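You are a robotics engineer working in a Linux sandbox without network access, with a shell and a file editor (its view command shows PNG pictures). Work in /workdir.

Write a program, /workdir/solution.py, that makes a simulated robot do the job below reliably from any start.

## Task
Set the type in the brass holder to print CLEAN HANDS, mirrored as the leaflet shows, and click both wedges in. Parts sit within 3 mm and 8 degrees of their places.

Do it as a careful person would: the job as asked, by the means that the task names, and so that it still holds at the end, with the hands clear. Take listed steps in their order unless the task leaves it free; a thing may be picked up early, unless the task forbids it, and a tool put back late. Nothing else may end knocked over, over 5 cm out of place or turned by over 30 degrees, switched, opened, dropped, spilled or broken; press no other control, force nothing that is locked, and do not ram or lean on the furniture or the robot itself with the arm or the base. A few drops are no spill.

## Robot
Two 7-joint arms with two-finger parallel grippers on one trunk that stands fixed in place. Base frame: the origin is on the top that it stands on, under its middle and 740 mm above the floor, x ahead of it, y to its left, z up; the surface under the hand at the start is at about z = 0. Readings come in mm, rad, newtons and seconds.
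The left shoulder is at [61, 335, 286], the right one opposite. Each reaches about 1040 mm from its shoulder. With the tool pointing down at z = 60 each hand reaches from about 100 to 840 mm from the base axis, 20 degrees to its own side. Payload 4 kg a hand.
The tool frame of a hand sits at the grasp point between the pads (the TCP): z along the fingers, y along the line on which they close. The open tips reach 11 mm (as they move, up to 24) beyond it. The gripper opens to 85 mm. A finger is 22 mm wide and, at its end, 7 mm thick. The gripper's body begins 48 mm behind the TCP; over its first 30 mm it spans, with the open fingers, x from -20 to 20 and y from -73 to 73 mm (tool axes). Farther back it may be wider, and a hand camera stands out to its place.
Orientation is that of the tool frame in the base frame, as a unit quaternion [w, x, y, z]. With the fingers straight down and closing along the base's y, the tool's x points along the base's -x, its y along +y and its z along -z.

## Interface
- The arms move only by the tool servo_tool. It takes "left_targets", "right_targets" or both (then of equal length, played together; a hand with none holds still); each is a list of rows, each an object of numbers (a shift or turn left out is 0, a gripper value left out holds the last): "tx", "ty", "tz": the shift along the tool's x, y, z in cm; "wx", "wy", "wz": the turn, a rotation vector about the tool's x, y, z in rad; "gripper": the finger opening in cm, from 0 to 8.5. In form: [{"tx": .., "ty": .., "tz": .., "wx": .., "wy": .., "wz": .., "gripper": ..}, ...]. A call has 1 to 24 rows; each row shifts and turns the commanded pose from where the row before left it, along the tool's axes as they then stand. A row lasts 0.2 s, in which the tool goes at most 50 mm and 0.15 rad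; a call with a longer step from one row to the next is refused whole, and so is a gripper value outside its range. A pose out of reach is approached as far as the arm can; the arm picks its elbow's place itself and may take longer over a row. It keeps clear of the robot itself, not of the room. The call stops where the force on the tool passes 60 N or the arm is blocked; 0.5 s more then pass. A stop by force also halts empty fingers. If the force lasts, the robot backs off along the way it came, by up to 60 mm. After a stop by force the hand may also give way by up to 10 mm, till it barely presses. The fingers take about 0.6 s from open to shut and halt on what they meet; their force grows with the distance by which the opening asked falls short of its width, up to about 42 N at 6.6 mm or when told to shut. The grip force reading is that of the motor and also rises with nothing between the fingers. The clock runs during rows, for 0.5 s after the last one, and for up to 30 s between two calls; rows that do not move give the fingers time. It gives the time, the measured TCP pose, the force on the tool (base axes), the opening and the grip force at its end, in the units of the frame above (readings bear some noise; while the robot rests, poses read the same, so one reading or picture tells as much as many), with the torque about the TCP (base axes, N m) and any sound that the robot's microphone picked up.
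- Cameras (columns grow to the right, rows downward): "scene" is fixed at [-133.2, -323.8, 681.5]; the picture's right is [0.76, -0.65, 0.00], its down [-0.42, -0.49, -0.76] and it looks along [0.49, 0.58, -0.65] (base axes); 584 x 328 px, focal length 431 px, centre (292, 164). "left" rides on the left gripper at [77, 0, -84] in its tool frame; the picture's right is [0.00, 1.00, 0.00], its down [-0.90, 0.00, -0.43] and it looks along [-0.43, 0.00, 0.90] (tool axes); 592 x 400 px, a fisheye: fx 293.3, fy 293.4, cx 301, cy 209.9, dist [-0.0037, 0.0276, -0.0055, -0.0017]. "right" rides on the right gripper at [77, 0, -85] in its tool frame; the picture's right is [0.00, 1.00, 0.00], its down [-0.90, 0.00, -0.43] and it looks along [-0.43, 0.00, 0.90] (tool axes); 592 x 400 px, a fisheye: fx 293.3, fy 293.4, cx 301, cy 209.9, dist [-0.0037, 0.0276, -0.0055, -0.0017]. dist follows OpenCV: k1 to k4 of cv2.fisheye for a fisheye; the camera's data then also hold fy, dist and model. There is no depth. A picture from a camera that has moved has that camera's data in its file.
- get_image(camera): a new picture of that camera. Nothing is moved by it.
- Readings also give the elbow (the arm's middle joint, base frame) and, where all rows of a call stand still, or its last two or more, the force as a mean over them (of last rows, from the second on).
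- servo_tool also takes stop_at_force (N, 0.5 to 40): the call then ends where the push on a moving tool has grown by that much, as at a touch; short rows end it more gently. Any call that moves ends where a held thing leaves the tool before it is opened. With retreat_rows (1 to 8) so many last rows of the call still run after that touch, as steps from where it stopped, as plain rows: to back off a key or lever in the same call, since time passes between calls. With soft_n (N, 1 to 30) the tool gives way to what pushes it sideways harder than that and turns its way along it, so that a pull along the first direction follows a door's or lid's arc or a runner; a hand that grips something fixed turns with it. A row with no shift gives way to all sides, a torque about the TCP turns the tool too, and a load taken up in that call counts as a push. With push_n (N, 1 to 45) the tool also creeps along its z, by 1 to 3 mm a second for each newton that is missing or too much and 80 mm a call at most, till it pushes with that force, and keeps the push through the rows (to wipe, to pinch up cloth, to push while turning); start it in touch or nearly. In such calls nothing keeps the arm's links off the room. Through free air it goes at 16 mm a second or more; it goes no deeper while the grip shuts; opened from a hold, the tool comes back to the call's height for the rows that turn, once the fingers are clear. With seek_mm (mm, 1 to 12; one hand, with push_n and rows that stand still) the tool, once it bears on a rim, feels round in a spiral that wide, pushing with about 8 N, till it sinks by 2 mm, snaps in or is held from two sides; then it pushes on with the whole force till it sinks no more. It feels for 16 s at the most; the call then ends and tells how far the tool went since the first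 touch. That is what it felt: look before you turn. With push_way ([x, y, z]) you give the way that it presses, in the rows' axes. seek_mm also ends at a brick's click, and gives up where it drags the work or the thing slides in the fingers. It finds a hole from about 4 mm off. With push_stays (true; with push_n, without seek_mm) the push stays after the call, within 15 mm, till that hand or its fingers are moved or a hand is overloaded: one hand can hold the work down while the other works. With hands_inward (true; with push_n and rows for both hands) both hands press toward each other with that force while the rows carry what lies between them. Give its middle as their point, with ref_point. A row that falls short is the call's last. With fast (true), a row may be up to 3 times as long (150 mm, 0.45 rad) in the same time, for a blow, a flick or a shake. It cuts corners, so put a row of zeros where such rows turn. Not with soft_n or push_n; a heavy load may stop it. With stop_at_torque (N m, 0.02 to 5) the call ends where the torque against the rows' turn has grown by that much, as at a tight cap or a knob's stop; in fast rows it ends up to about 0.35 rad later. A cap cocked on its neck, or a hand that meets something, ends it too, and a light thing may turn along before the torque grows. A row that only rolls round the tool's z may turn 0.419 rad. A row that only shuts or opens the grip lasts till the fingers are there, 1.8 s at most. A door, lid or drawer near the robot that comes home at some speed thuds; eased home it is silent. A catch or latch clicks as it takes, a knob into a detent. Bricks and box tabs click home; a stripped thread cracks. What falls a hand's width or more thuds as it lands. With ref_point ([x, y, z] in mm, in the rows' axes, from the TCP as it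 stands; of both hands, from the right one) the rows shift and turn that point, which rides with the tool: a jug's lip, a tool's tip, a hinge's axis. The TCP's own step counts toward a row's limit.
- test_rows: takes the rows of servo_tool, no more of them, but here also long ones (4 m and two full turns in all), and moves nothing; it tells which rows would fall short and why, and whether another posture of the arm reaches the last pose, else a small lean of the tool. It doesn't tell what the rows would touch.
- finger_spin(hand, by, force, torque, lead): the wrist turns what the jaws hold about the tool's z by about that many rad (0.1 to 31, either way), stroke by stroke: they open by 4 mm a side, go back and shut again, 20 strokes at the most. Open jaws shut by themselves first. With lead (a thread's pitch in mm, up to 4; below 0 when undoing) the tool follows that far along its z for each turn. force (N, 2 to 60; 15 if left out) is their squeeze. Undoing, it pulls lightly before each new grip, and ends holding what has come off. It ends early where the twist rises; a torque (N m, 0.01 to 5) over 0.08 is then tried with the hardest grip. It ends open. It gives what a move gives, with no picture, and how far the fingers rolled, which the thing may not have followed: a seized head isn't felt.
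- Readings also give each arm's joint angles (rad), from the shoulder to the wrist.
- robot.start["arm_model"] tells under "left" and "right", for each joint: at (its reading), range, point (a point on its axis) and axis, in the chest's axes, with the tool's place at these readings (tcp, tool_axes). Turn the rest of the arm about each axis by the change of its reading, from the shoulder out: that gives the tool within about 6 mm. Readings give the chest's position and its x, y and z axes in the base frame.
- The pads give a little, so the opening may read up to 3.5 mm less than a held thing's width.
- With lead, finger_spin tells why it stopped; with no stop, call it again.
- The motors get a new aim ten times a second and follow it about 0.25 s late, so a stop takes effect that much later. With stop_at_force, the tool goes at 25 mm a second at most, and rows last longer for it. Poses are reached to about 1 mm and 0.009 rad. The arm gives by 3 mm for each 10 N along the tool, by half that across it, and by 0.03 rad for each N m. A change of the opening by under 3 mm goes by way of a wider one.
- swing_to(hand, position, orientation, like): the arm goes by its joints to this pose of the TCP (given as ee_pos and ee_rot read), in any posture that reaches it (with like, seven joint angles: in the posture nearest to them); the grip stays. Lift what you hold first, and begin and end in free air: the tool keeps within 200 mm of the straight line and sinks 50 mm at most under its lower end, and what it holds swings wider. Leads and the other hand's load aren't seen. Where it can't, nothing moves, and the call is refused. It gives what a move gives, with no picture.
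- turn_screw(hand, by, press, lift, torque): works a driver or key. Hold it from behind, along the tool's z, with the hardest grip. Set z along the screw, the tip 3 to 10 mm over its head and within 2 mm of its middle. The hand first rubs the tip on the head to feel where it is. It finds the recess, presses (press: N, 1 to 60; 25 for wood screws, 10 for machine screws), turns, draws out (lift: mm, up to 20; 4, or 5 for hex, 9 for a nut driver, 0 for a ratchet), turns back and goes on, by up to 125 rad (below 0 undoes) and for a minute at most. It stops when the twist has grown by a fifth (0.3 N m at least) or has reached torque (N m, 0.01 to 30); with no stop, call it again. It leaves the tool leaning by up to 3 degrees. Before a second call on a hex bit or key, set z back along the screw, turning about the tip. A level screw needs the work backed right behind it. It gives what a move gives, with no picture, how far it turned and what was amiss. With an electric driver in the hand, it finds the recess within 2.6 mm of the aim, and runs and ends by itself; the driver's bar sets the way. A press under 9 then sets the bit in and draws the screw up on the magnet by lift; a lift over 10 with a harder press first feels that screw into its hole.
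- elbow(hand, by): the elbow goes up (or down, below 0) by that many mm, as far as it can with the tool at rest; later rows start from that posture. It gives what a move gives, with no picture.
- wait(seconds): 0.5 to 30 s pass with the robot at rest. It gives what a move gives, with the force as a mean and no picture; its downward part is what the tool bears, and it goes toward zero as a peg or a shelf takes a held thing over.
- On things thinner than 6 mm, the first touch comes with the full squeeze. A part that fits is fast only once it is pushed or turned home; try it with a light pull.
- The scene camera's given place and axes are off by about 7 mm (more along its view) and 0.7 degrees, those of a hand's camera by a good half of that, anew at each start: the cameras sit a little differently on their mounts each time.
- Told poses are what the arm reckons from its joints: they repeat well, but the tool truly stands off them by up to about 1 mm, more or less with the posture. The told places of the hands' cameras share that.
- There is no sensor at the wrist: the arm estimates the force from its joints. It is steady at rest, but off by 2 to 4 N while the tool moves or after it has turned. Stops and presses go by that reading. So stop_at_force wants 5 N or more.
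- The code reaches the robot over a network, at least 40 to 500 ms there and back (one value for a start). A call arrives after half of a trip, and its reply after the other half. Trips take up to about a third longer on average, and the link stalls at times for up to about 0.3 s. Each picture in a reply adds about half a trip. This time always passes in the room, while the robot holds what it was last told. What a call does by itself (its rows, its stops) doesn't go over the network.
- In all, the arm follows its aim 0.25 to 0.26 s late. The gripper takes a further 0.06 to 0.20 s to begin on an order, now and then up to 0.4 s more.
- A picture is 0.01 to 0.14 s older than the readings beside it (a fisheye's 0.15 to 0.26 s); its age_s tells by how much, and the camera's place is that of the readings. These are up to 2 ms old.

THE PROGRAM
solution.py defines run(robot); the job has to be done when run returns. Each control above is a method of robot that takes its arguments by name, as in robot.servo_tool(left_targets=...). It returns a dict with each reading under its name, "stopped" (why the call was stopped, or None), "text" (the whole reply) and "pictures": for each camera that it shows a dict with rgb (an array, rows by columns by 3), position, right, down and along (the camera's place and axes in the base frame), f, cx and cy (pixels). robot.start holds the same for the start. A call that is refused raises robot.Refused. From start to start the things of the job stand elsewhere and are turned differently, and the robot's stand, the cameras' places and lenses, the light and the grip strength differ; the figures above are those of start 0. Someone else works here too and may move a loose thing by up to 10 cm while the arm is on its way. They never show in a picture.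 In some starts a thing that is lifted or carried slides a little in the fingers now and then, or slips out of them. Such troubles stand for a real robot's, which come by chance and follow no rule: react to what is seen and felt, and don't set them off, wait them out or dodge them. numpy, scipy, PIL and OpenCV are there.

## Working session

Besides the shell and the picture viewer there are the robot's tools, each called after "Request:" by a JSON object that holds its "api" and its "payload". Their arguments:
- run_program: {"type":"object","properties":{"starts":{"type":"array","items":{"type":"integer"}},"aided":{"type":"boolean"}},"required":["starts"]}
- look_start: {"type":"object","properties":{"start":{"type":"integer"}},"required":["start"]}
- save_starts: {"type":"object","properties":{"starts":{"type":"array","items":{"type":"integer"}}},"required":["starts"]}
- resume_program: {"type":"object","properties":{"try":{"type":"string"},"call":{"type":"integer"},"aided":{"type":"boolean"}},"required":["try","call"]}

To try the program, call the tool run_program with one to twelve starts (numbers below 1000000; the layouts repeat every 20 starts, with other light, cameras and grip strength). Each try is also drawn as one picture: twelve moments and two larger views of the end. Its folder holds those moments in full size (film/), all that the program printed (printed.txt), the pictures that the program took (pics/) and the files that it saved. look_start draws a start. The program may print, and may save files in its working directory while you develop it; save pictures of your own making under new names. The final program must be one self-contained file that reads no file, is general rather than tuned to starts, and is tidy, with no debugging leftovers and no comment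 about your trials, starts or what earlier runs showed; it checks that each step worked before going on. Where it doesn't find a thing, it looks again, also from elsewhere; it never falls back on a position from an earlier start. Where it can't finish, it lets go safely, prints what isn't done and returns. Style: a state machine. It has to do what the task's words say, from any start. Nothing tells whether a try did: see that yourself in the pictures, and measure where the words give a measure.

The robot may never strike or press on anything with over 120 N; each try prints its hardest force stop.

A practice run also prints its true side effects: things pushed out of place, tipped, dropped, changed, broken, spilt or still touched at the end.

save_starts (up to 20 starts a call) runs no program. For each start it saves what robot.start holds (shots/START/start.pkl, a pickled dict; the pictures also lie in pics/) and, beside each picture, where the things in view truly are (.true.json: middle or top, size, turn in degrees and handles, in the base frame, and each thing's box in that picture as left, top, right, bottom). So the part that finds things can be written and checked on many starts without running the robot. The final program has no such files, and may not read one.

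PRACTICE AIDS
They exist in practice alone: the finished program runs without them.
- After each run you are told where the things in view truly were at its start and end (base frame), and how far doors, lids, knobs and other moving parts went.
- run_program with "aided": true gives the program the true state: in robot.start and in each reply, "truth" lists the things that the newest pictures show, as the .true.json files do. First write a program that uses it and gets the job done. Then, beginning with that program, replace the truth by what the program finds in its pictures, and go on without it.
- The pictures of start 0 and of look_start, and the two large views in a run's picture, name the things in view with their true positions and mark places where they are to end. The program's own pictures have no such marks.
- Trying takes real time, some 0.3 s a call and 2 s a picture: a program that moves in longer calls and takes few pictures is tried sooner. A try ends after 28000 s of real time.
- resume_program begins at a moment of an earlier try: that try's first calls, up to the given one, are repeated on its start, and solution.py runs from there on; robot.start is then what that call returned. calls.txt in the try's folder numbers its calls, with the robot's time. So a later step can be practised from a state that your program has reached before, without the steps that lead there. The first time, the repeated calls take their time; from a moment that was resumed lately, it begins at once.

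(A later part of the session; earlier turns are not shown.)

View /tmp/a.png

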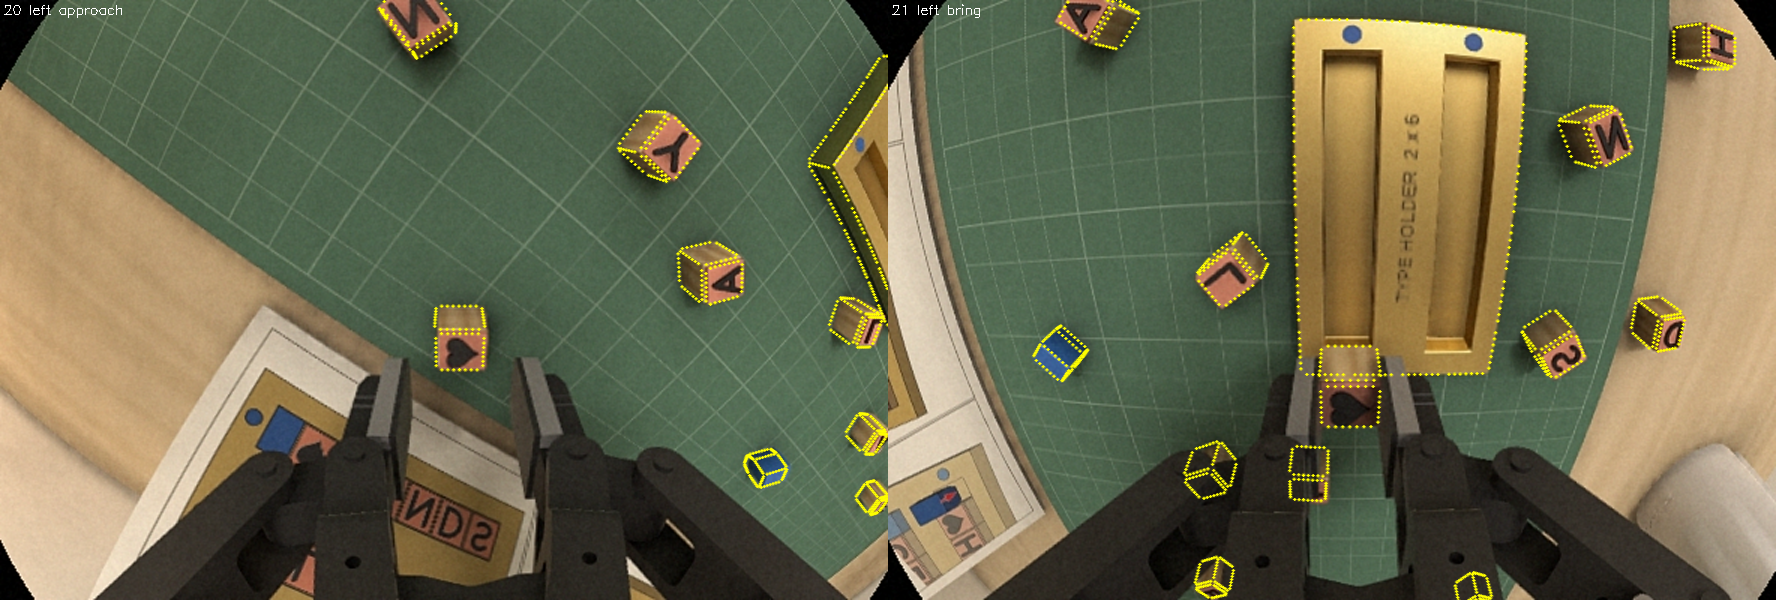

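```bash
cd /workdir; ls; ls runs; wc -l src/*.py dev/*.py; cat build.sh; cat src/a_geometry.py src/b_models.py
```

```text
build.sh
dev
pics
runs
shots
solution.py
src
start0
002_start13
003_start0
004_start0
005_start0
006_start0
006_start10
006_start14
007_start0
  115 src/a_geometry.py
  117 src/b_models.py
  251 src/c_vision.py
  184 src/d_scene.py
  144 src/e_arm.py
  214 src/f_plan.py
  254 src/g_job.py
   83 dev/base.py
   46 dev/calib0.py
   31 dev/cam.py
   20 dev/e1.py
   45 dev/e2.py
   45 dev/e3.py
   53 dev/e4.py
   14 dev/feat.py
   16 dev/glyphs.py
   61 dev/hook.py
   42 dev/lib.py
    9 dev/mont.py
   11 dev/t1.py
    8 dev/t2.py
   28 dev/t3.py
   28 dev/t4.py
   24 dev/t5.py
   25 dev/t6.py
   18 dev/t7.py
   22 dev/t8.py
    9 dev/vm.py
   22 dev/zoom.py
 1939 total
#!/bin/sh
cd /workdir; cat src/[a-g]_*.py > solution.py; [ "$1" = final ] || cat dev/hook.py >> solution.py; python3 -c "import solution" && wc -l solution.py
"""Sets CLEAN HANDS, mirrored, in the brass type holder and locks both rows with their wedges.

Lengths are in mm, angles in degrees, poses are 4 x 4 matrices in the base frame.
"""
import functools
import itertools
from dataclasses import dataclass, replace

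import cv2
import numpy as np
from scipy import ndimage
from scipy.optimize import least_squares
from scipy.spatial.transform import Rotation

# ---------------------------------------------------------------- the kit

MAT_TOP = 6.0
HOLDER_HALF = np.array([66.0, 39.0, 8.0])   # x runs toward the blue dots, y toward the first row
HOLDER_TOP = MAT_TOP + 16.0
SLOT_HALF = np.array([55.1, 9.6])
SLOT_DEPTH = 10.0
SLOT_Y = (20.0, -20.0)
DOT_X = 60.7
HALF = {"block": np.array([8.0, 9.0, 12.0]), "wedge": np.array([6.0, 9.0, 10.0])}
PAD_HALF = np.array([7.5, 8.5])
WOOD_TOP, PAD_TOP, GLYPH_MID = 8.0, 10.5, 11.25

# As the leaflet shows them, from the holder's plain end to the dots.
ROWS = (("heart", "N", "A", "E", "L", "C", "wedge"), ("S", "D", "N", "A", "H", "heart", "wedge"))
SAME_UPSIDE_DOWN = ("H", "N", "S", "wedge")


# ---------------------------------------------------------------- poses

def shift(x=0.0, y=0.0, z=0.0):
    pose = np.tile(np.eye(4), np.broadcast(x, y, z).shape + (1, 1))
    pose[..., 0, 3], pose[..., 1, 3], pose[..., 2, 3] = x, y, z
    return pose


def turn(x=0.0, y=0.0, z=0.0):
    """The turn by a rotation vector."""
    vector = np.stack(np.broadcast_arrays(x, y, z), -1).astype(float)
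    pose = np.tile(np.eye(4), vector.shape[:-1] + (1, 1))
    matrices = Rotation.from_rotvec(vector.reshape(-1, 3), degrees=True).as_matrix()
    pose[..., :3, :3] = matrices.reshape(vector.shape[:-1] + (3, 3))
    return pose


def place_of(pose):
    return pose[..., :3, 3]


def moved_to(pose, place):
    pose = pose.copy()
    pose[..., :3, 3] = place
    return pose


def rotation_vector(pose):
    return Rotation.from_matrix(pose[:3, :3]).as_rotvec(degrees=True)


def heading(vector):
    return np.degrees(np.arctan2(vector[1], vector[0]))


def wrap(angle):
    return (angle + 180.0) % 360.0 - 180.0


def carry(pose, points):
    """Points given in the frame of one pose (or of each of many), in the outer frame."""
    return points @ np.swapaxes(pose[..., :3, :3], -1, -2) + pose[..., None, :3, 3]


def grid(*axes):
    return np.stack(np.meshgrid(*axes, indexing="ij"), -1).reshape(-1, len(axes))


def span(reach, step):
    count = int(reach / step)
    return np.arange(-count, count + 1) * float(step)


def box_distance(points, half):
    """Signed distance of points from a box about the origin."""
    beyond = np.abs(points) - half
    return np.linalg.norm(np.maximum(beyond, 0), axis=-1) + np.minimum(beyond.max(-1), 0)


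inverse = np.linalg.inv
norm = np.linalg.norm


# ---------------------------------------------------------------- the hand's shape

def tip_reach(opening):
    """How far the fingertips stand beyond the TCP; they swing on links 57 mm long."""
    return 24.0 - 57.0 + np.sqrt(57.0 ** 2 - (opening / 2 - 6.3) ** 2)


def hand_boxes(opening):
    """The hand as boxes (least corner, greatest corner) in the tool frame."""
    inner, tip = opening / 2, tip_reach(opening)
    finger = [((-11, inner, tip - 38), (11, inner + 7.5, tip)),
              ((-8, inner + 7, tip - 22), (8, inner + 13, tip - 5)),
              ((-14, inner + 3, tip - 40), (14, inner + 20, tip - 22)),
              ((-20, inner, tip - 58), (20, inner + 32, tip - 38)),
              ((-20, 10, -80), (20, 73, tip - 58))]
    mirrored = [((a[0], -b[1], a[2]), (b[0], -a[1], b[2])) for a, b in finger]
    body = [((-20, -40, -80), (20, 40, -48)), ((-40, -42, -170), (40, 42, -76)),
            ((-56, -20, -120), (-35, 20, -78)), ((55, -19, -114), (98, 19, -78)),
            ((30, -49, -172), (80, 49, -128)), ((-46, -46, -330), (46, 46, -170))]
    return np.array(finger + mirrored + body, float)


# ---------------------------------------------------------------- what the things look like

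@dataclass
class Outline:
    """Edges of a thing as rows of points, and spots on it that bear its telling colour."""
    points: np.ndarray      # edge, point, xyz
    faces: np.ndarray       # edge, the two faces that meet there, their normals
    spots: np.ndarray = None
    spot_normals: np.ndarray = None
    colour: str = None


def prism_edges(profile, half_y, piece=25.0):
    """Edges of a convex x-z profile (anticlockwise) drawn out along y, cut into short pieces."""
    corners = np.array([(x, 0.0, z) for x, z in profile])
    sides = np.roll(corners, -1, 0) - corners
    normals = np.cross(sides, (0, -1, 0)) / norm(sides, axis=1, keepdims=True)
    across = np.array([0.0, 1.0, 0.0])
    lines = []
    for i, corner in enumerate(corners):
        lines.append((corner - across * half_y, corner + across * half_y, normals[i - 1], normals[i]))
        for sign in (-1, 1):
            start = corner + sign * across * half_y
            lines.append((start, start + sides[i], normals[i], sign * across))
    edges = []
    for start, end, *faces in lines:
        pieces = int(np.ceil(norm(end - start) / piece))
        for i in range(pieces):
            fractions = (i + np.linspace(0.12, 0.88, 7)) / pieces
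            edges.append((start + fractions[:, None] * (end - start), np.array(faces)))
    return edges


def box_edges(half, low, high):
    return prism_edges([(-half[0], low), (half[0], low), (half[0], high), (-half[0], high)], half[1])


def side_spots(half, heights):
    """Spots and their normals round the four sides of a box."""
    spots = []
    for axis, sign, along, z in itertools.product((0, 1), (-1, 1), (-0.6, 0.0, 0.6), heights):
        spot, normal = np.array([0.0, 0.0, z]), np.zeros(3)
        spot[axis], spot[1 - axis], normal[axis] = sign * half[axis], along * half[1 - axis], sign
        spots.append((spot, normal))
    return spots


def make_outline(edges, spots=(), colour=None):
    return Outline(*map(np.array, zip(*edges)), *map(np.array, zip(*spots)), colour=colour)


def block_outline():
    wood = box_edges(HALF["block"], -HALF["block"][2], WOOD_TOP)
    for _, faces in wood:   # the pad hides the wood's far top edges
        if faces[:, 2].max() > 0.5:
            faces[:] = faces[faces[:, 2].argmin()]
    pad = [edge for edge in box_edges(PAD_HALF, WOOD_TOP, PAD_TOP) if edge[1][:, 2].max() > 0.5]
    return make_outline(wood + pad, side_spots(PAD_HALF, [(WOOD_TOP + PAD_TOP) / 2]), "pink")


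def wedge_outline():
    x, y, z = HALF["wedge"]
    edges = prism_edges([(-3.8, -z), (3.8, -z), (x, -3), (5.7, z), (-5.7, z), (-x, -3)], y)
    top = [(np.array([a, b, z]), np.array([0.0, 0.0, 1.0])) for a in (-4, 4) for b in (-7, 0, 7)]
    return make_outline(edges, side_spots(HALF["wedge"], (-3, 3, 8)) + top, "blue")


def holder_outline():
    """The holder's frame lies in the middle of its top."""
    return make_outline(box_edges(HOLDER_HALF, -2 * HOLDER_HALF[2], 0.0))


OUTLINES = {"block": block_outline(), "wedge": wedge_outline(), "holder": holder_outline()}


def arc(x, y, rx, ry, start, end):
    angles = np.radians(np.linspace(start, end, 13))
    return list(zip(x + rx * np.cos(angles), y + ry * np.sin(angles)))


# The letters as they stand on the type, mirrored, as lines of a round pen.
STROKES = {
    "A": [[(-4.6, -5.8), (0, 5.8), (4.6, -5.8)], [(-3.1, -2.0), (3.1, -2.0)]],
    "C": [arc(-0.5, 0, 4.9, 5.8, -130, 130)],
    "D": [[(3.9, -5.8), (3.9, 5.8)] + arc(1.2, 0, 5.3, 5.8, 90, 270) + [(3.9, -5.8)]],
    "E": [[(-3.5, 5.8), (3.5, 5.8), (3.5, -5.8), (-3.5, -5.8)], [(3.5, 0), (-2.4, 0)]],
    "H": [[(-4, -5.8), (-4, 5.8)], [(4, -5.8), (4, 5.8)], [(-4, 0), (4, 0)]],
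    "L": [[(3.5, 5.8), (3.5, -5.8), (-3.5, -5.8)]],
    "N": [[(-4, 5.8), (-4, -5.8), (4, 5.8), (4, -5.8)]],
    "S": [arc(0, 2.9, 3.5, 2.9, 153, -90) + arc(0, -2.9, 3.5, 2.9, 90, 333)],
    "T": [[(-4.6, 5.8), (4.6, 5.8)], [(0, 5.8), (0, -5.8)]],
    "Y": [[(-4.4, 5.8), (0, 0), (4.4, 5.8)], [(0, 0), (0, -5.8)]],
    "heart": [arc(-2.9, 2.4, 2.2, 2.2, 0, 220) + [(0, -4.0)] + arc(2.9, 2.4, 2.2, 2.2, -40, 180)],
}
GLYPHS = tuple(STROKES)
FACE_POINTS = grid(span(7, 1), span(8, 1), [GLYPH_MID])


def glyph_pattern(name, softness):
    """The face's brightness at the face points, with zero mean and unit length."""
    scale, middle = 10, 140
    canvas = np.full((2 * middle + 1,) * 2, OUTSIDE, np.float32)
    cv2.rectangle(canvas, *(np.array([-PAD_HALF, PAD_HALF]) * scale + middle).astype(int).tolist(), 1.0, -1)
    lines = [np.round(np.array(line) * scale + middle).astype(np.int32) for line in STROKES[name]]
    cv2.polylines(canvas, lines, False, 0.0, 22)
    if name == "heart":
        cv2.fillPoly(canvas, lines, 0.0)
    column, row = (FACE_POINTS[:, :2] * scale + middle).astype(int).T
    pattern = cv2.GaussianBlur(canvas, (0, 0), softness * scale)[row, column]
    pattern -= pattern.mean()
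    return pattern / norm(pattern)


OUTSIDE = 0.35
PATTERNS = {softness: np.array([glyph_pattern(name, softness) for name in GLYPHS]) for softness in (0.6, 0.9, 1.2)}
```

```bash
cd /workdir; cat src/c_vision.py
```

```text
# ---------------------------------------------------------------- pictures

def blur(image, sigma):
    return cv2.GaussianBlur(image, (0, 0), sigma)


def sample(image, pixels):
    rows = np.ascontiguousarray(pixels, np.float32).reshape(-1, 2)
    count = len(rows)
    rows = np.resize(rows, (-(-count // 1024), 1024, 2))
    values = cv2.remap(image, rows, None, cv2.INTER_LINEAR)
    return values.reshape((-1,) + image.shape[2:])[:count].reshape(pixels.shape[:-1] + image.shape[2:])


class View:
    """A hand camera's picture, with its place and the channels that the fits work on."""

    def __init__(self, picture, tool, opening, correction):
        self.tool, self.opening = tool, opening
        self.told = moved_to(np.eye(4), picture["position"])
        axes = np.array([picture["right"], picture["down"], picture["along"]]).T
        self.told[:3, :3] = Rotation.from_matrix(axes).as_matrix()
        self.focal = np.array([picture["f"], picture["fy"]])
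        self.centre = np.array([picture["cx"], picture["cy"]])
        self.lens = picture["dist"]
        rgb = np.asarray(picture["rgb"], np.float32)
        self.red = blur(rgb[..., 0], 0.6)
        self.bright = blur(rgb[..., 1], 1.0) > 24
        self.correct(correction)
        self._split_colours(rgb)
        light = blur(rgb.mean(2), 12)[..., None] + 15
        channels = rgb @ np.float32([[0.2, 1, 0], [0.2, -1, -1], [0.2, 0, 1]]) / light
        self.slopes = {}
        for sigma in (0.9, 2.0):
            smooth = blur(channels, sigma) * (sigma + 0.6)
            self.slopes[sigma] = np.dstack([np.gradient(smooth, axis=axis) for axis in (1, 0)])

    def correct(self, correction):
        """Sets the camera's offset on its mount, and with it which pixels the hand leaves clear."""
        self.eye = self.told @ correction
        rows, columns = np.indices(self.red.shape)
        clear = (np.hypot(columns - self.centre[0], rows - self.centre[1]) < 315).astype(np.uint8)
        for low, high in hand_boxes(self.opening)[:11]:
            corners = self.project(carry(self.tool, grid(*zip(low, high))))
            cv2.fillConvexPoly(clear, cv2.convexHull(corners.astype(np.int32)), 0)
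        self.clear = cv2.erode(clear, np.ones((5, 5)), borderValue=0).astype(np.float32)
        self.lit = self.clear * self.bright

    def _split_colours(self, rgb):
        """Two hues that are zero on the mat, whatever the light and the camera's cast."""
        logs = np.log(blur(rgb, 1.0) + 6)
        blue = logs[..., 2] - logs[..., 1]
        pink = logs[..., 0] - logs[..., 1] + blue / 2
        lit = self.lit > 0
        on_mat = lit & (pink < np.percentile(pink[lit], 6) + 0.1)
        self.pink = pink - np.median(pink[on_mat])
        self.blue = blue - np.median(blue[on_mat])
        self.colours = {"pink": np.clip((self.pink - 0.47) / 0.15, 0, 1),
                        "blue": np.clip((self.blue - 0.3) / 0.15, 0, 1)}

    def project(self, points):
        local = ((points - place_of(self.eye)) @ self.eye[:3, :3]).astype(np.float32)
        off_axis = np.hypot(local[..., 0], local[..., 1]) + 1e-6
        angle = np.arctan2(off_axis, local[..., 2])
        return local[..., :2] * (self._bend(angle) * angle / off_axis)[..., None] * self.focal + self.centre

    def _bend(self, angle):
        square = np.minimum(angle, 1.4) ** 2
        k = self.lens
        return 1 + square * (k[0] + square * (k[1] + square * (k[2] + square * k[3])))

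    def point_at(self, pixel, height):
        """Where the ray through a pixel meets a level plane."""
        flat = (np.asarray(pixel) - self.centre) / self.focal
        angle = radius = norm(flat) + 1e-9
        for _ in range(8):
            angle = radius / self._bend(angle)
        ray = self.eye[:3, :3] @ np.append(flat * np.sin(angle) / radius, np.cos(angle))
        return place_of(self.eye) + ray * (height - self.eye[2, 3]) / min(ray[2], -1e-3)

    def sees(self, points):
        return sample(self.clear, self.project(points)) > 0.9

    def covers(self, pose, half, pixel):
        """Whether a box at this pose hides the pixel."""
        corners = self.project(carry(pose, grid(*zip(-half, half)))).astype(np.float32)
        return cv2.pointPolygonTest(cv2.convexHull(corners), tuple(map(float, pixel)), False) >= 0

    def patches(self):
        """Patches in the colour of a part: (colour, middle pixel, area in pixels)."""
        masks = {"pink": self.pink > 0.54, "blue": self.blue > 0.42,
                 "wood": (self.pink > 0.35) & (self.blue < blur(self.blue, 15) - 0.07)}
        for colour, mask in masks.items():
            mask = cv2.morphologyEx((mask * self.lit).astype(np.uint8), cv2.MORPH_OPEN, np.ones((2, 2)))
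            if colour == "pink":
                mask = cv2.morphologyEx(mask, cv2.MORPH_CLOSE, np.ones((5, 5)))
            _, _, stats, middles = cv2.connectedComponentsWithStats(mask)
            for area, middle in zip(stats[1:, cv2.CC_STAT_AREA], middles[1:]):
                yield colour, middle, area

    def edge_match(self, outline, poses, sigma=0.9, masked=True):
        """For each pose, from 0 to 1: how well the edges that face the camera show in the picture."""
        edges, count, _ = outline.points.shape
        pixels = self.project(carry(poses, outline.points.reshape(-1, 3))).reshape(-1, edges, count, 2)
        eye = carry(inverse(poses), place_of(self.eye)[None])
        toward = eye - outline.points[:, count // 2]
        facing = np.einsum("pek,efk->pef", toward, outline.faces).max(-1) / norm(toward, axis=-1)
        run = pixels[:, :, -1] - pixels[:, :, 0]
        length = norm(run, axis=-1) + 1e-6
        slopes = sample(self.slopes[sigma], pixels)
        shown = sample(self.clear, pixels) if masked else np.ones(pixels.shape[:-1])
        slopes = (slopes * shown[..., None]).sum(2) / (shown.sum(2)[..., None] + 0.5)
        step = norm(slopes[..., :3] * run[..., 1:] - slopes[..., 3:] * run[..., :1], axis=-1) / length
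        weight = np.clip(facing / 0.12, 0, 1) * length * shown.mean(2)
        return (weight * step / (step + 0.08)).sum(1) / (weight.sum(1) + 10)

    def colour_match(self, outline, poses):
        """For each pose: the share of the spots facing the camera that bear their colour."""
        toward = carry(inverse(poses), place_of(self.eye)[None]) - outline.spots
        weight = np.clip((toward * outline.spot_normals).sum(-1) / norm(toward, axis=-1), 0, 0.4)
        found = sample(self.colours[outline.colour], self.project(carry(poses, outline.spots)))
        return (weight * found).sum(1) / (weight.sum(1) + 0.3)

    def glyph_match(self, poses):
        """For each pose and glyph: its correlation with the picture of the block's face."""
        face = sample(self.red, self.project(carry(poses, FACE_POINTS)))
        face -= face.mean(1, keepdims=True)
        pixel_size = norm(place_of(poses[0]) - place_of(self.eye)) / self.focal[0]
        patterns = PATTERNS[min(PATTERNS, key=lambda softness: abs(softness - 1.4 * pixel_size))]
        return face @ patterns.T / (norm(face, axis=1, keepdims=True) + 10)


# ---------------------------------------------------------------- fitting poses to pictures

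def climb(score, spread, rounds=12, count=100):
    """The parameters, starting from zero, at which score is best: a cross-entropy search."""
    random = np.random.default_rng(0)
    spread = np.asarray(spread, float)
    middle, shape = np.zeros(len(spread)), np.eye(len(spread))
    for _ in range(rounds):
        trials = random.multivariate_normal(middle, shape, count)
        trials[0] = middle
        best = trials[np.argsort(-score(trials * spread))[:count // 7]]
        shape = 0.25 * shape + 0.75 * (best - middle).T @ (best - middle) / len(best)
        middle = best.mean(0)
    return middle * spread


def nudge(steps):
    return shift(*steps.T[:3]) @ turn(*steps.T[3:])


def refine(score, pose, spread, axes=np.eye(4), stiffness=0.0, **effort):
    """Improves a pose by shifts and turns along the given axes; spread sizes each of the six."""
    pivot = moved_to(axes, place_of(pose))
    rest = inverse(pivot) @ pose
    give = np.maximum(spread, 1e-9)
    steps = climb(lambda s: score(pivot @ nudge(s) @ rest) - stiffness * ((s / give) ** 2).sum(1), spread, **effort)
    pose = pivot @ nudge(steps) @ rest
    return pose, float(score(pose[None])[0])


def fit_holder(views, guess, reach, rise=0):
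    """The holder within reach of a guess (and within rise of its height): (pose, match)."""
    def score(poses, sigma=0.9):
        return np.mean([view.edge_match(OUTLINES["holder"], poses, sigma) for view in views], 0)

    level = moved_to(guess, np.append(guess[:2, 3], HOLDER_TOP))
    layers = [level @ poses_round((0, 0, z), reach, 2.5, [yaw]) for z, yaw in grid(span(rise, 5), span(reach / 3, 2))]
    pose = np.concatenate(layers)[np.concatenate([score(layer, 2.0) for layer in layers]).argmax()]
    pose, _ = refine(lambda poses: score(poses, 2.0), pose, [1, 1, 0.5 + rise / 6, 0, 0, 1], rounds=6, count=56)
    return refine(score, pose, [0.5, 0.5, 0.6, 0, 0, 0.4], rounds=8, count=70)


def calibrate(views, guess):
    """From views round the holder: the camera's offset on its mount, the holder's pose, and the match."""
    seen = [fit_holder([view], guess, 16, 15)[0] for view in views]
    rows = np.vstack([np.hstack([-view.told[:3, :3], np.eye(3)[:, :2]]) for view in views])
    told = np.hstack([place_of(pose) - (0, 0, HOLDER_TOP) for pose in seen])
    rough = least_squares(lambda x: rows @ x - told, np.r_[0, 0, 0, guess[:2, 3]], loss="soft_l1").x
    holder = moved_to(seen[0], np.append(rough[3:], HOLDER_TOP))
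    spread = np.array([3, 3, 6, 0.4, 0.4, 0.4, 3, 3, 1.5])
    total = np.r_[rough[:3], np.zeros(6)]

    def holder_at(steps):
        return shift(*steps.T[6:8]) @ holder @ turn(z=steps.T[8])

    def score(steps, sigma):
        steps = total + steps
        undo = inverse(nudge(steps[:, :6]))
        match = [view.edge_match(OUTLINES["holder"], view.eye @ undo @ inverse(view.told) @ holder_at(steps), sigma)
                 for view in views]
        return np.mean(match, 0) - 2e-4 * ((steps / spread)[:, :6] ** 2).sum(1)

    for sigma, scale in ((2.0, 0.5), (0.9, 0.25)):
        total = total + climb(lambda steps: score(steps, sigma), spread * scale, rounds=20, count=180)
    return nudge(total[:6]), holder_at(total), float(score(np.zeros((1, 9)), 0.9)[0])


def likeness(views, kind, poses, sigma=0.9, masked=True):
    outline = OUTLINES[kind]
    return np.mean([view.edge_match(outline, poses, sigma, masked) + 0.3 * view.colour_match(outline, poses)
                    for view in views], 0)


def legibility(views, poses):
    return np.mean([view.glyph_match(poses) for view in views], 0)


def part_score(views, kind, name, masked=True):
    """The score for poses of a part; a block's glyph counts where its name is known."""
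    if name not in GLYPHS:
        return lambda poses: likeness(views, kind, poses, masked=masked)
    column = GLYPHS.index(name)
    return lambda poses: likeness(views, kind, poses, masked=masked) + 0.5 * legibility(views, poses)[:, column]


def poses_round(place, reach, step, yaws):
    """Level poses on a grid about a place."""
    x, y, yaw = grid(span(reach, step), span(reach, step), yaws).T
    return shift(place[0] + x, place[1] + y, place[2]) @ turn(z=yaw)


def best_views(views, place, count=3):
    """The nearest views that show the place free of the fingers."""
    margin = place + np.array([(0, 0, 0), (9, 0, 0), (-9, 0, 0), (0, 9, 0), (0, -9, 0)])
    showing = sorted((norm(place_of(view.eye) - place), i) for i, view in enumerate(views) if view.sees(margin).all())
    return [views[i] for distance, i in showing[:count] if distance < 1.35 * showing[0][0]]


def top_view(views, test, height):
    """The level rectangle round the largest area that passes a colour test: (pose, half sizes)."""
    xs, ys = np.arange(0, 750, 3.0), np.arange(-650, 750, 3.0)
    points = grid(xs, ys, [height])
    passed, shown = np.zeros(len(points)), np.zeros(len(points))
    for view in views:
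        pixels = view.project(points)
        weight = sample(view.lit, pixels) * (100 / norm(points - place_of(view.eye), axis=1)) ** 4
        passed += weight * sample(test(view).astype(np.float32), pixels)
        shown += weight
    mask = ndimage.binary_opening((passed > 0.5 * shown + 1e-4).reshape(len(xs), len(ys)), iterations=1)
    labels, count = ndimage.label(ndimage.binary_closing(mask, iterations=2))
    if not count:
        return None, np.zeros(2)
    largest = labels.ravel() == 1 + np.bincount(labels.ravel())[1:].argmax()
    (x, y), (length, width), yaw = cv2.minAreaRect(points[largest, :2].astype(np.float32))
    if length < width:
        length, width, yaw = width, length, yaw + 90
    return shift(x, y, height) @ turn(z=yaw), np.array([length, width]) / 2
```

```bash
cd /workdir; cat src/d_scene.py
```

```text
# ---------------------------------------------------------------- what is where

RESTS = (np.eye(4), turn(x=90), turn(y=90), turn(x=180))    # standing, on either side, upside down
LEVEL = np.array([1, 1, 0, 0, 0, 3.0])                      # spreads of a search that keeps a part level
LEAFLET_LEAN = 0.5      # the leaflet leans back from just behind the mat by so much for each mm of height
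MAST = (np.zeros(2), 90.0, 120.0)                           # the robot's middle post: axis, radius, height


@dataclass(eq=False)
class Part:
    kind: str
    pose: np.ndarray
    name: str = None        # the glyph or "wedge"; None for a block whose face is not read yet
    match: float = 0.0
    closely_seen: bool = False
    failures: int = 0

    @property
    def place(self):
        return place_of(self.pose)

    @property
    def standing(self):
        return self.pose[2, 2] > 0.985


def resting_height(kind, rest):
    return np.abs(rest[2, :3]) @ HALF[kind]


def read_block(views, poses):
    """The standing block, among and near these poses, whose face reads best."""
    scores = legibility(views, poses)
    found = []
    for column in np.argsort(-scores.max(0))[:2]:
        score = part_score(views, "block", GLYPHS[column])
        pose, _ = refine(score, poses[scores[:, column].argmax()], 0.7 * LEVEL, rounds=7, count=56)
        found.append(Part("block", pose, GLYPHS[column], float(legibility(views, pose[None])[0, column])))
    return max(found, key=lambda part: part.match)


def measure_held(view, part, grip):
    """The held part's pose in the tool frame, where it may have slid, and how well it shows."""
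    score = part_score([view], part.kind, part.name, masked=False)
    pose = view.tool @ grip
    pose, match = refine(score, pose, [1.2, 0.5, 1.0, 0.5, 3, 1], view.tool, stiffness=4e-3)
    return inverse(view.tool) @ pose, match


class Scene:
    def __init__(self):
        self.mat, self.mat_half = None, None
        self.holder = None
        self.loose = []
        self.seated = []    # parts in the holder; their poses are in its frame

    def find_mat(self, views):
        self.mat, self.mat_half = top_view(views, lambda view: (view.pink < 0.17) & (view.blue < 0.3), MAT_TOP)
        return self.mat_half[1] > 100

    def find_holder(self, views):
        """Finds the holder anywhere, roughly, by its brass."""
        pose, half = top_view(views, lambda view: (np.abs(view.pink - 0.26) < 0.1) & (view.blue < -0.1), HOLDER_TOP)
        found = np.abs(half - HOLDER_HALF[:2]).max() < 20
        if found:
            self.holder = pose
        return found

    def orient_holder(self, views):
        """Turns the holder's frame so that its x runs toward the dots."""
        def dots(pose):
            around = [carry(pose, grid(DOT_X + span(2, 1), y + span(2, 1), [0])) for y in SLOT_Y]
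            return sum(sample(view.blue, view.project(points)).mean() for view in views for points in around)

        self.holder = max((self.holder, self.holder @ turn(z=180)), key=dots)

    def track_holder(self, views, reach=6):
        """Measures the holder afresh near its last place; False if it isn't there."""
        pose, match = fit_holder(views, self.holder, reach)
        if match > 0.5:
            self.holder = pose
        return match > 0.5

    def on_mat(self, place):
        """How far a place lies inside the mat's edge."""
        return -box_distance(carry(inverse(self.mat), np.atleast_2d(place))[:, :2], self.mat_half)

    def off_holder(self, place):
        return box_distance(carry(inverse(self.holder), np.atleast_2d(place))[:, :2], HOLDER_HALF[:2])

    @property
    def leaflet_foot(self):
        return self.mat[0, 3] + self.mat_half[1] + 8

    def floors(self, place):
        """The heights at which something near this place may rest."""
        inside, apart = self.on_mat(place)[0], self.off_holder(place)[0]
        heights = [height for height, possible in (
            (MAT_TOP, inside > -14 and apart > -6), (0.0, inside < 14 and apart > -6),
            (HOLDER_TOP - SLOT_DEPTH, apart < 0), (HOLDER_TOP, apart < 10)) if possible]
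        return heights

    def within_bench(self, place):
        return (self.on_mat(place)[0] > -130 and 60 < place[0] < self.leaflet_foot + 5
                and norm(place[:2] - MAST[0]) > MAST[1] - 15)

    def boxes(self):
        """Every known part as (part, pose, half sizes)."""
        return ([(part, part.pose, HALF[part.kind]) for part in self.loose]
                + [(part, self.holder @ part.pose, HALF[part.kind]) for part in self.seated])

    def explains(self, view, colour, pixel):
        boxes = [(pose, half + 2.5) for _, pose, half in self.boxes()]
        if colour == "blue":
            boxes += [(self.holder @ shift(DOT_X, y), np.array([6.0, 6.0, 1.0])) for y in SLOT_Y]
        if colour == "wood":
            boxes.append((self.holder @ shift(z=-HOLDER_HALF[2]), HOLDER_HALF + 5))
        return any(view.covers(pose, half, pixel) for pose, half in boxes)

    def scan(self, views, farthest=400.0):
        """Adds the parts that the views show and that are not known yet."""
        seeds = []
        for view in views:
            for colour, pixel, area in view.patches():
                place = view.point_at(pixel, 22.0)
                distance = norm(place - place_of(view.eye))
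                least = {"pink": 8, "blue": 60, "wood": 120}[colour]
                size = area * (distance / view.focal[0]) ** 2
                if least < size < 1200 and distance < farthest and self.within_bench(place):
                    seeds.append((colour == "wood", -area, len(seeds), colour, view, pixel, place))
        tried = []
        for *_, colour, view, pixel, place in sorted(seeds):
            if self.explains(view, colour, pixel) or sum(norm(place - other) < 10 for other in tried) > 1:
                continue
            tried.append(place)
            part = self.identify(views, view, colour, pixel)
            if part and all(norm(part.place - place_of(pose)) > 11 for _, pose, _ in self.boxes()):
                self.loose.append(part)

    def remeasure(self, part, view):
        """Measures a standing part afresh in a close view; False if it doesn't stand there."""
        poses = poses_round(part.place, 4.5, 1.5, heading(part.pose[:3, 0]) + np.arange(0, 360, 7.5))
        if part.kind == "block":
            found = read_block([view], poses)
        else:
            pose = poses[likeness([view], "wedge", poses, 2.0).argmax()]
            pose, match = refine(part_score([view], "wedge", None), pose, 0.7 * LEVEL)
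            found = Part("wedge", pose, "wedge", match)
        if found.match < 0.72 or likeness([view], part.kind, found.pose[None])[0] < 0.5:
            return False
        part.pose, part.name, part.match, part.closely_seen = found.pose, found.name, found.match, True
        return True

    def identify(self, views, view, colour, pixel):
        """The part that best explains a coloured patch, or None."""
        kind = "wedge" if colour == "blue" else "block"
        place = view.point_at(pixel, 22.0)
        views = best_views(views, place)
        if not views:
            return None
        floors = self.floors(place)
        upright = None
        if colour == "pink":
            depth = shift(z=-PAD_TOP)
            upright = max((read_block(views, poses_round(view.point_at(pixel, floor + 12 + PAD_TOP), 4.5, 1.5,
                                                         np.arange(0, 360, 10)) @ depth)
                           for floor in floors), key=lambda part: part.match)
            if upright.match > 0.75 and len(views) > 1:
                return upright
        fits = []
        for rest, floor in itertools.product(RESTS[kind == "block":], floors):
            height = resting_height(kind, rest)
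            anchor = np.array([0, 0, PAD_TOP - 1 if colour == "pink" else 0.0])
            anchor_height = floor + height + rest[2, :3] @ anchor
            middle = view.point_at(pixel, anchor_height + (height / 2 if abs(rest[2, 2]) < 0.5 else 0))
            poses = poses_round(np.append(middle[:2], anchor_height), 6, 2, np.arange(0, 360, 12)) @ rest @ shift(*-anchor)
            pose = poses[likeness(views, kind, poses, 2.0).argmax()]
            fits.append(refine(part_score(views, kind, None), pose, 1.2 * LEVEL, rounds=8, count=70))
        pose, match = max(fits, key=lambda fit: fit[1])
        if upright and upright.match > 0.62 and likeness(views, kind, upright.pose[None])[0] > match - 0.05:
            return upright
        return Part(kind, pose, "wedge" if kind == "wedge" else None, match) if match > (0.52 if colour == "wood" else 0.42) else None
```

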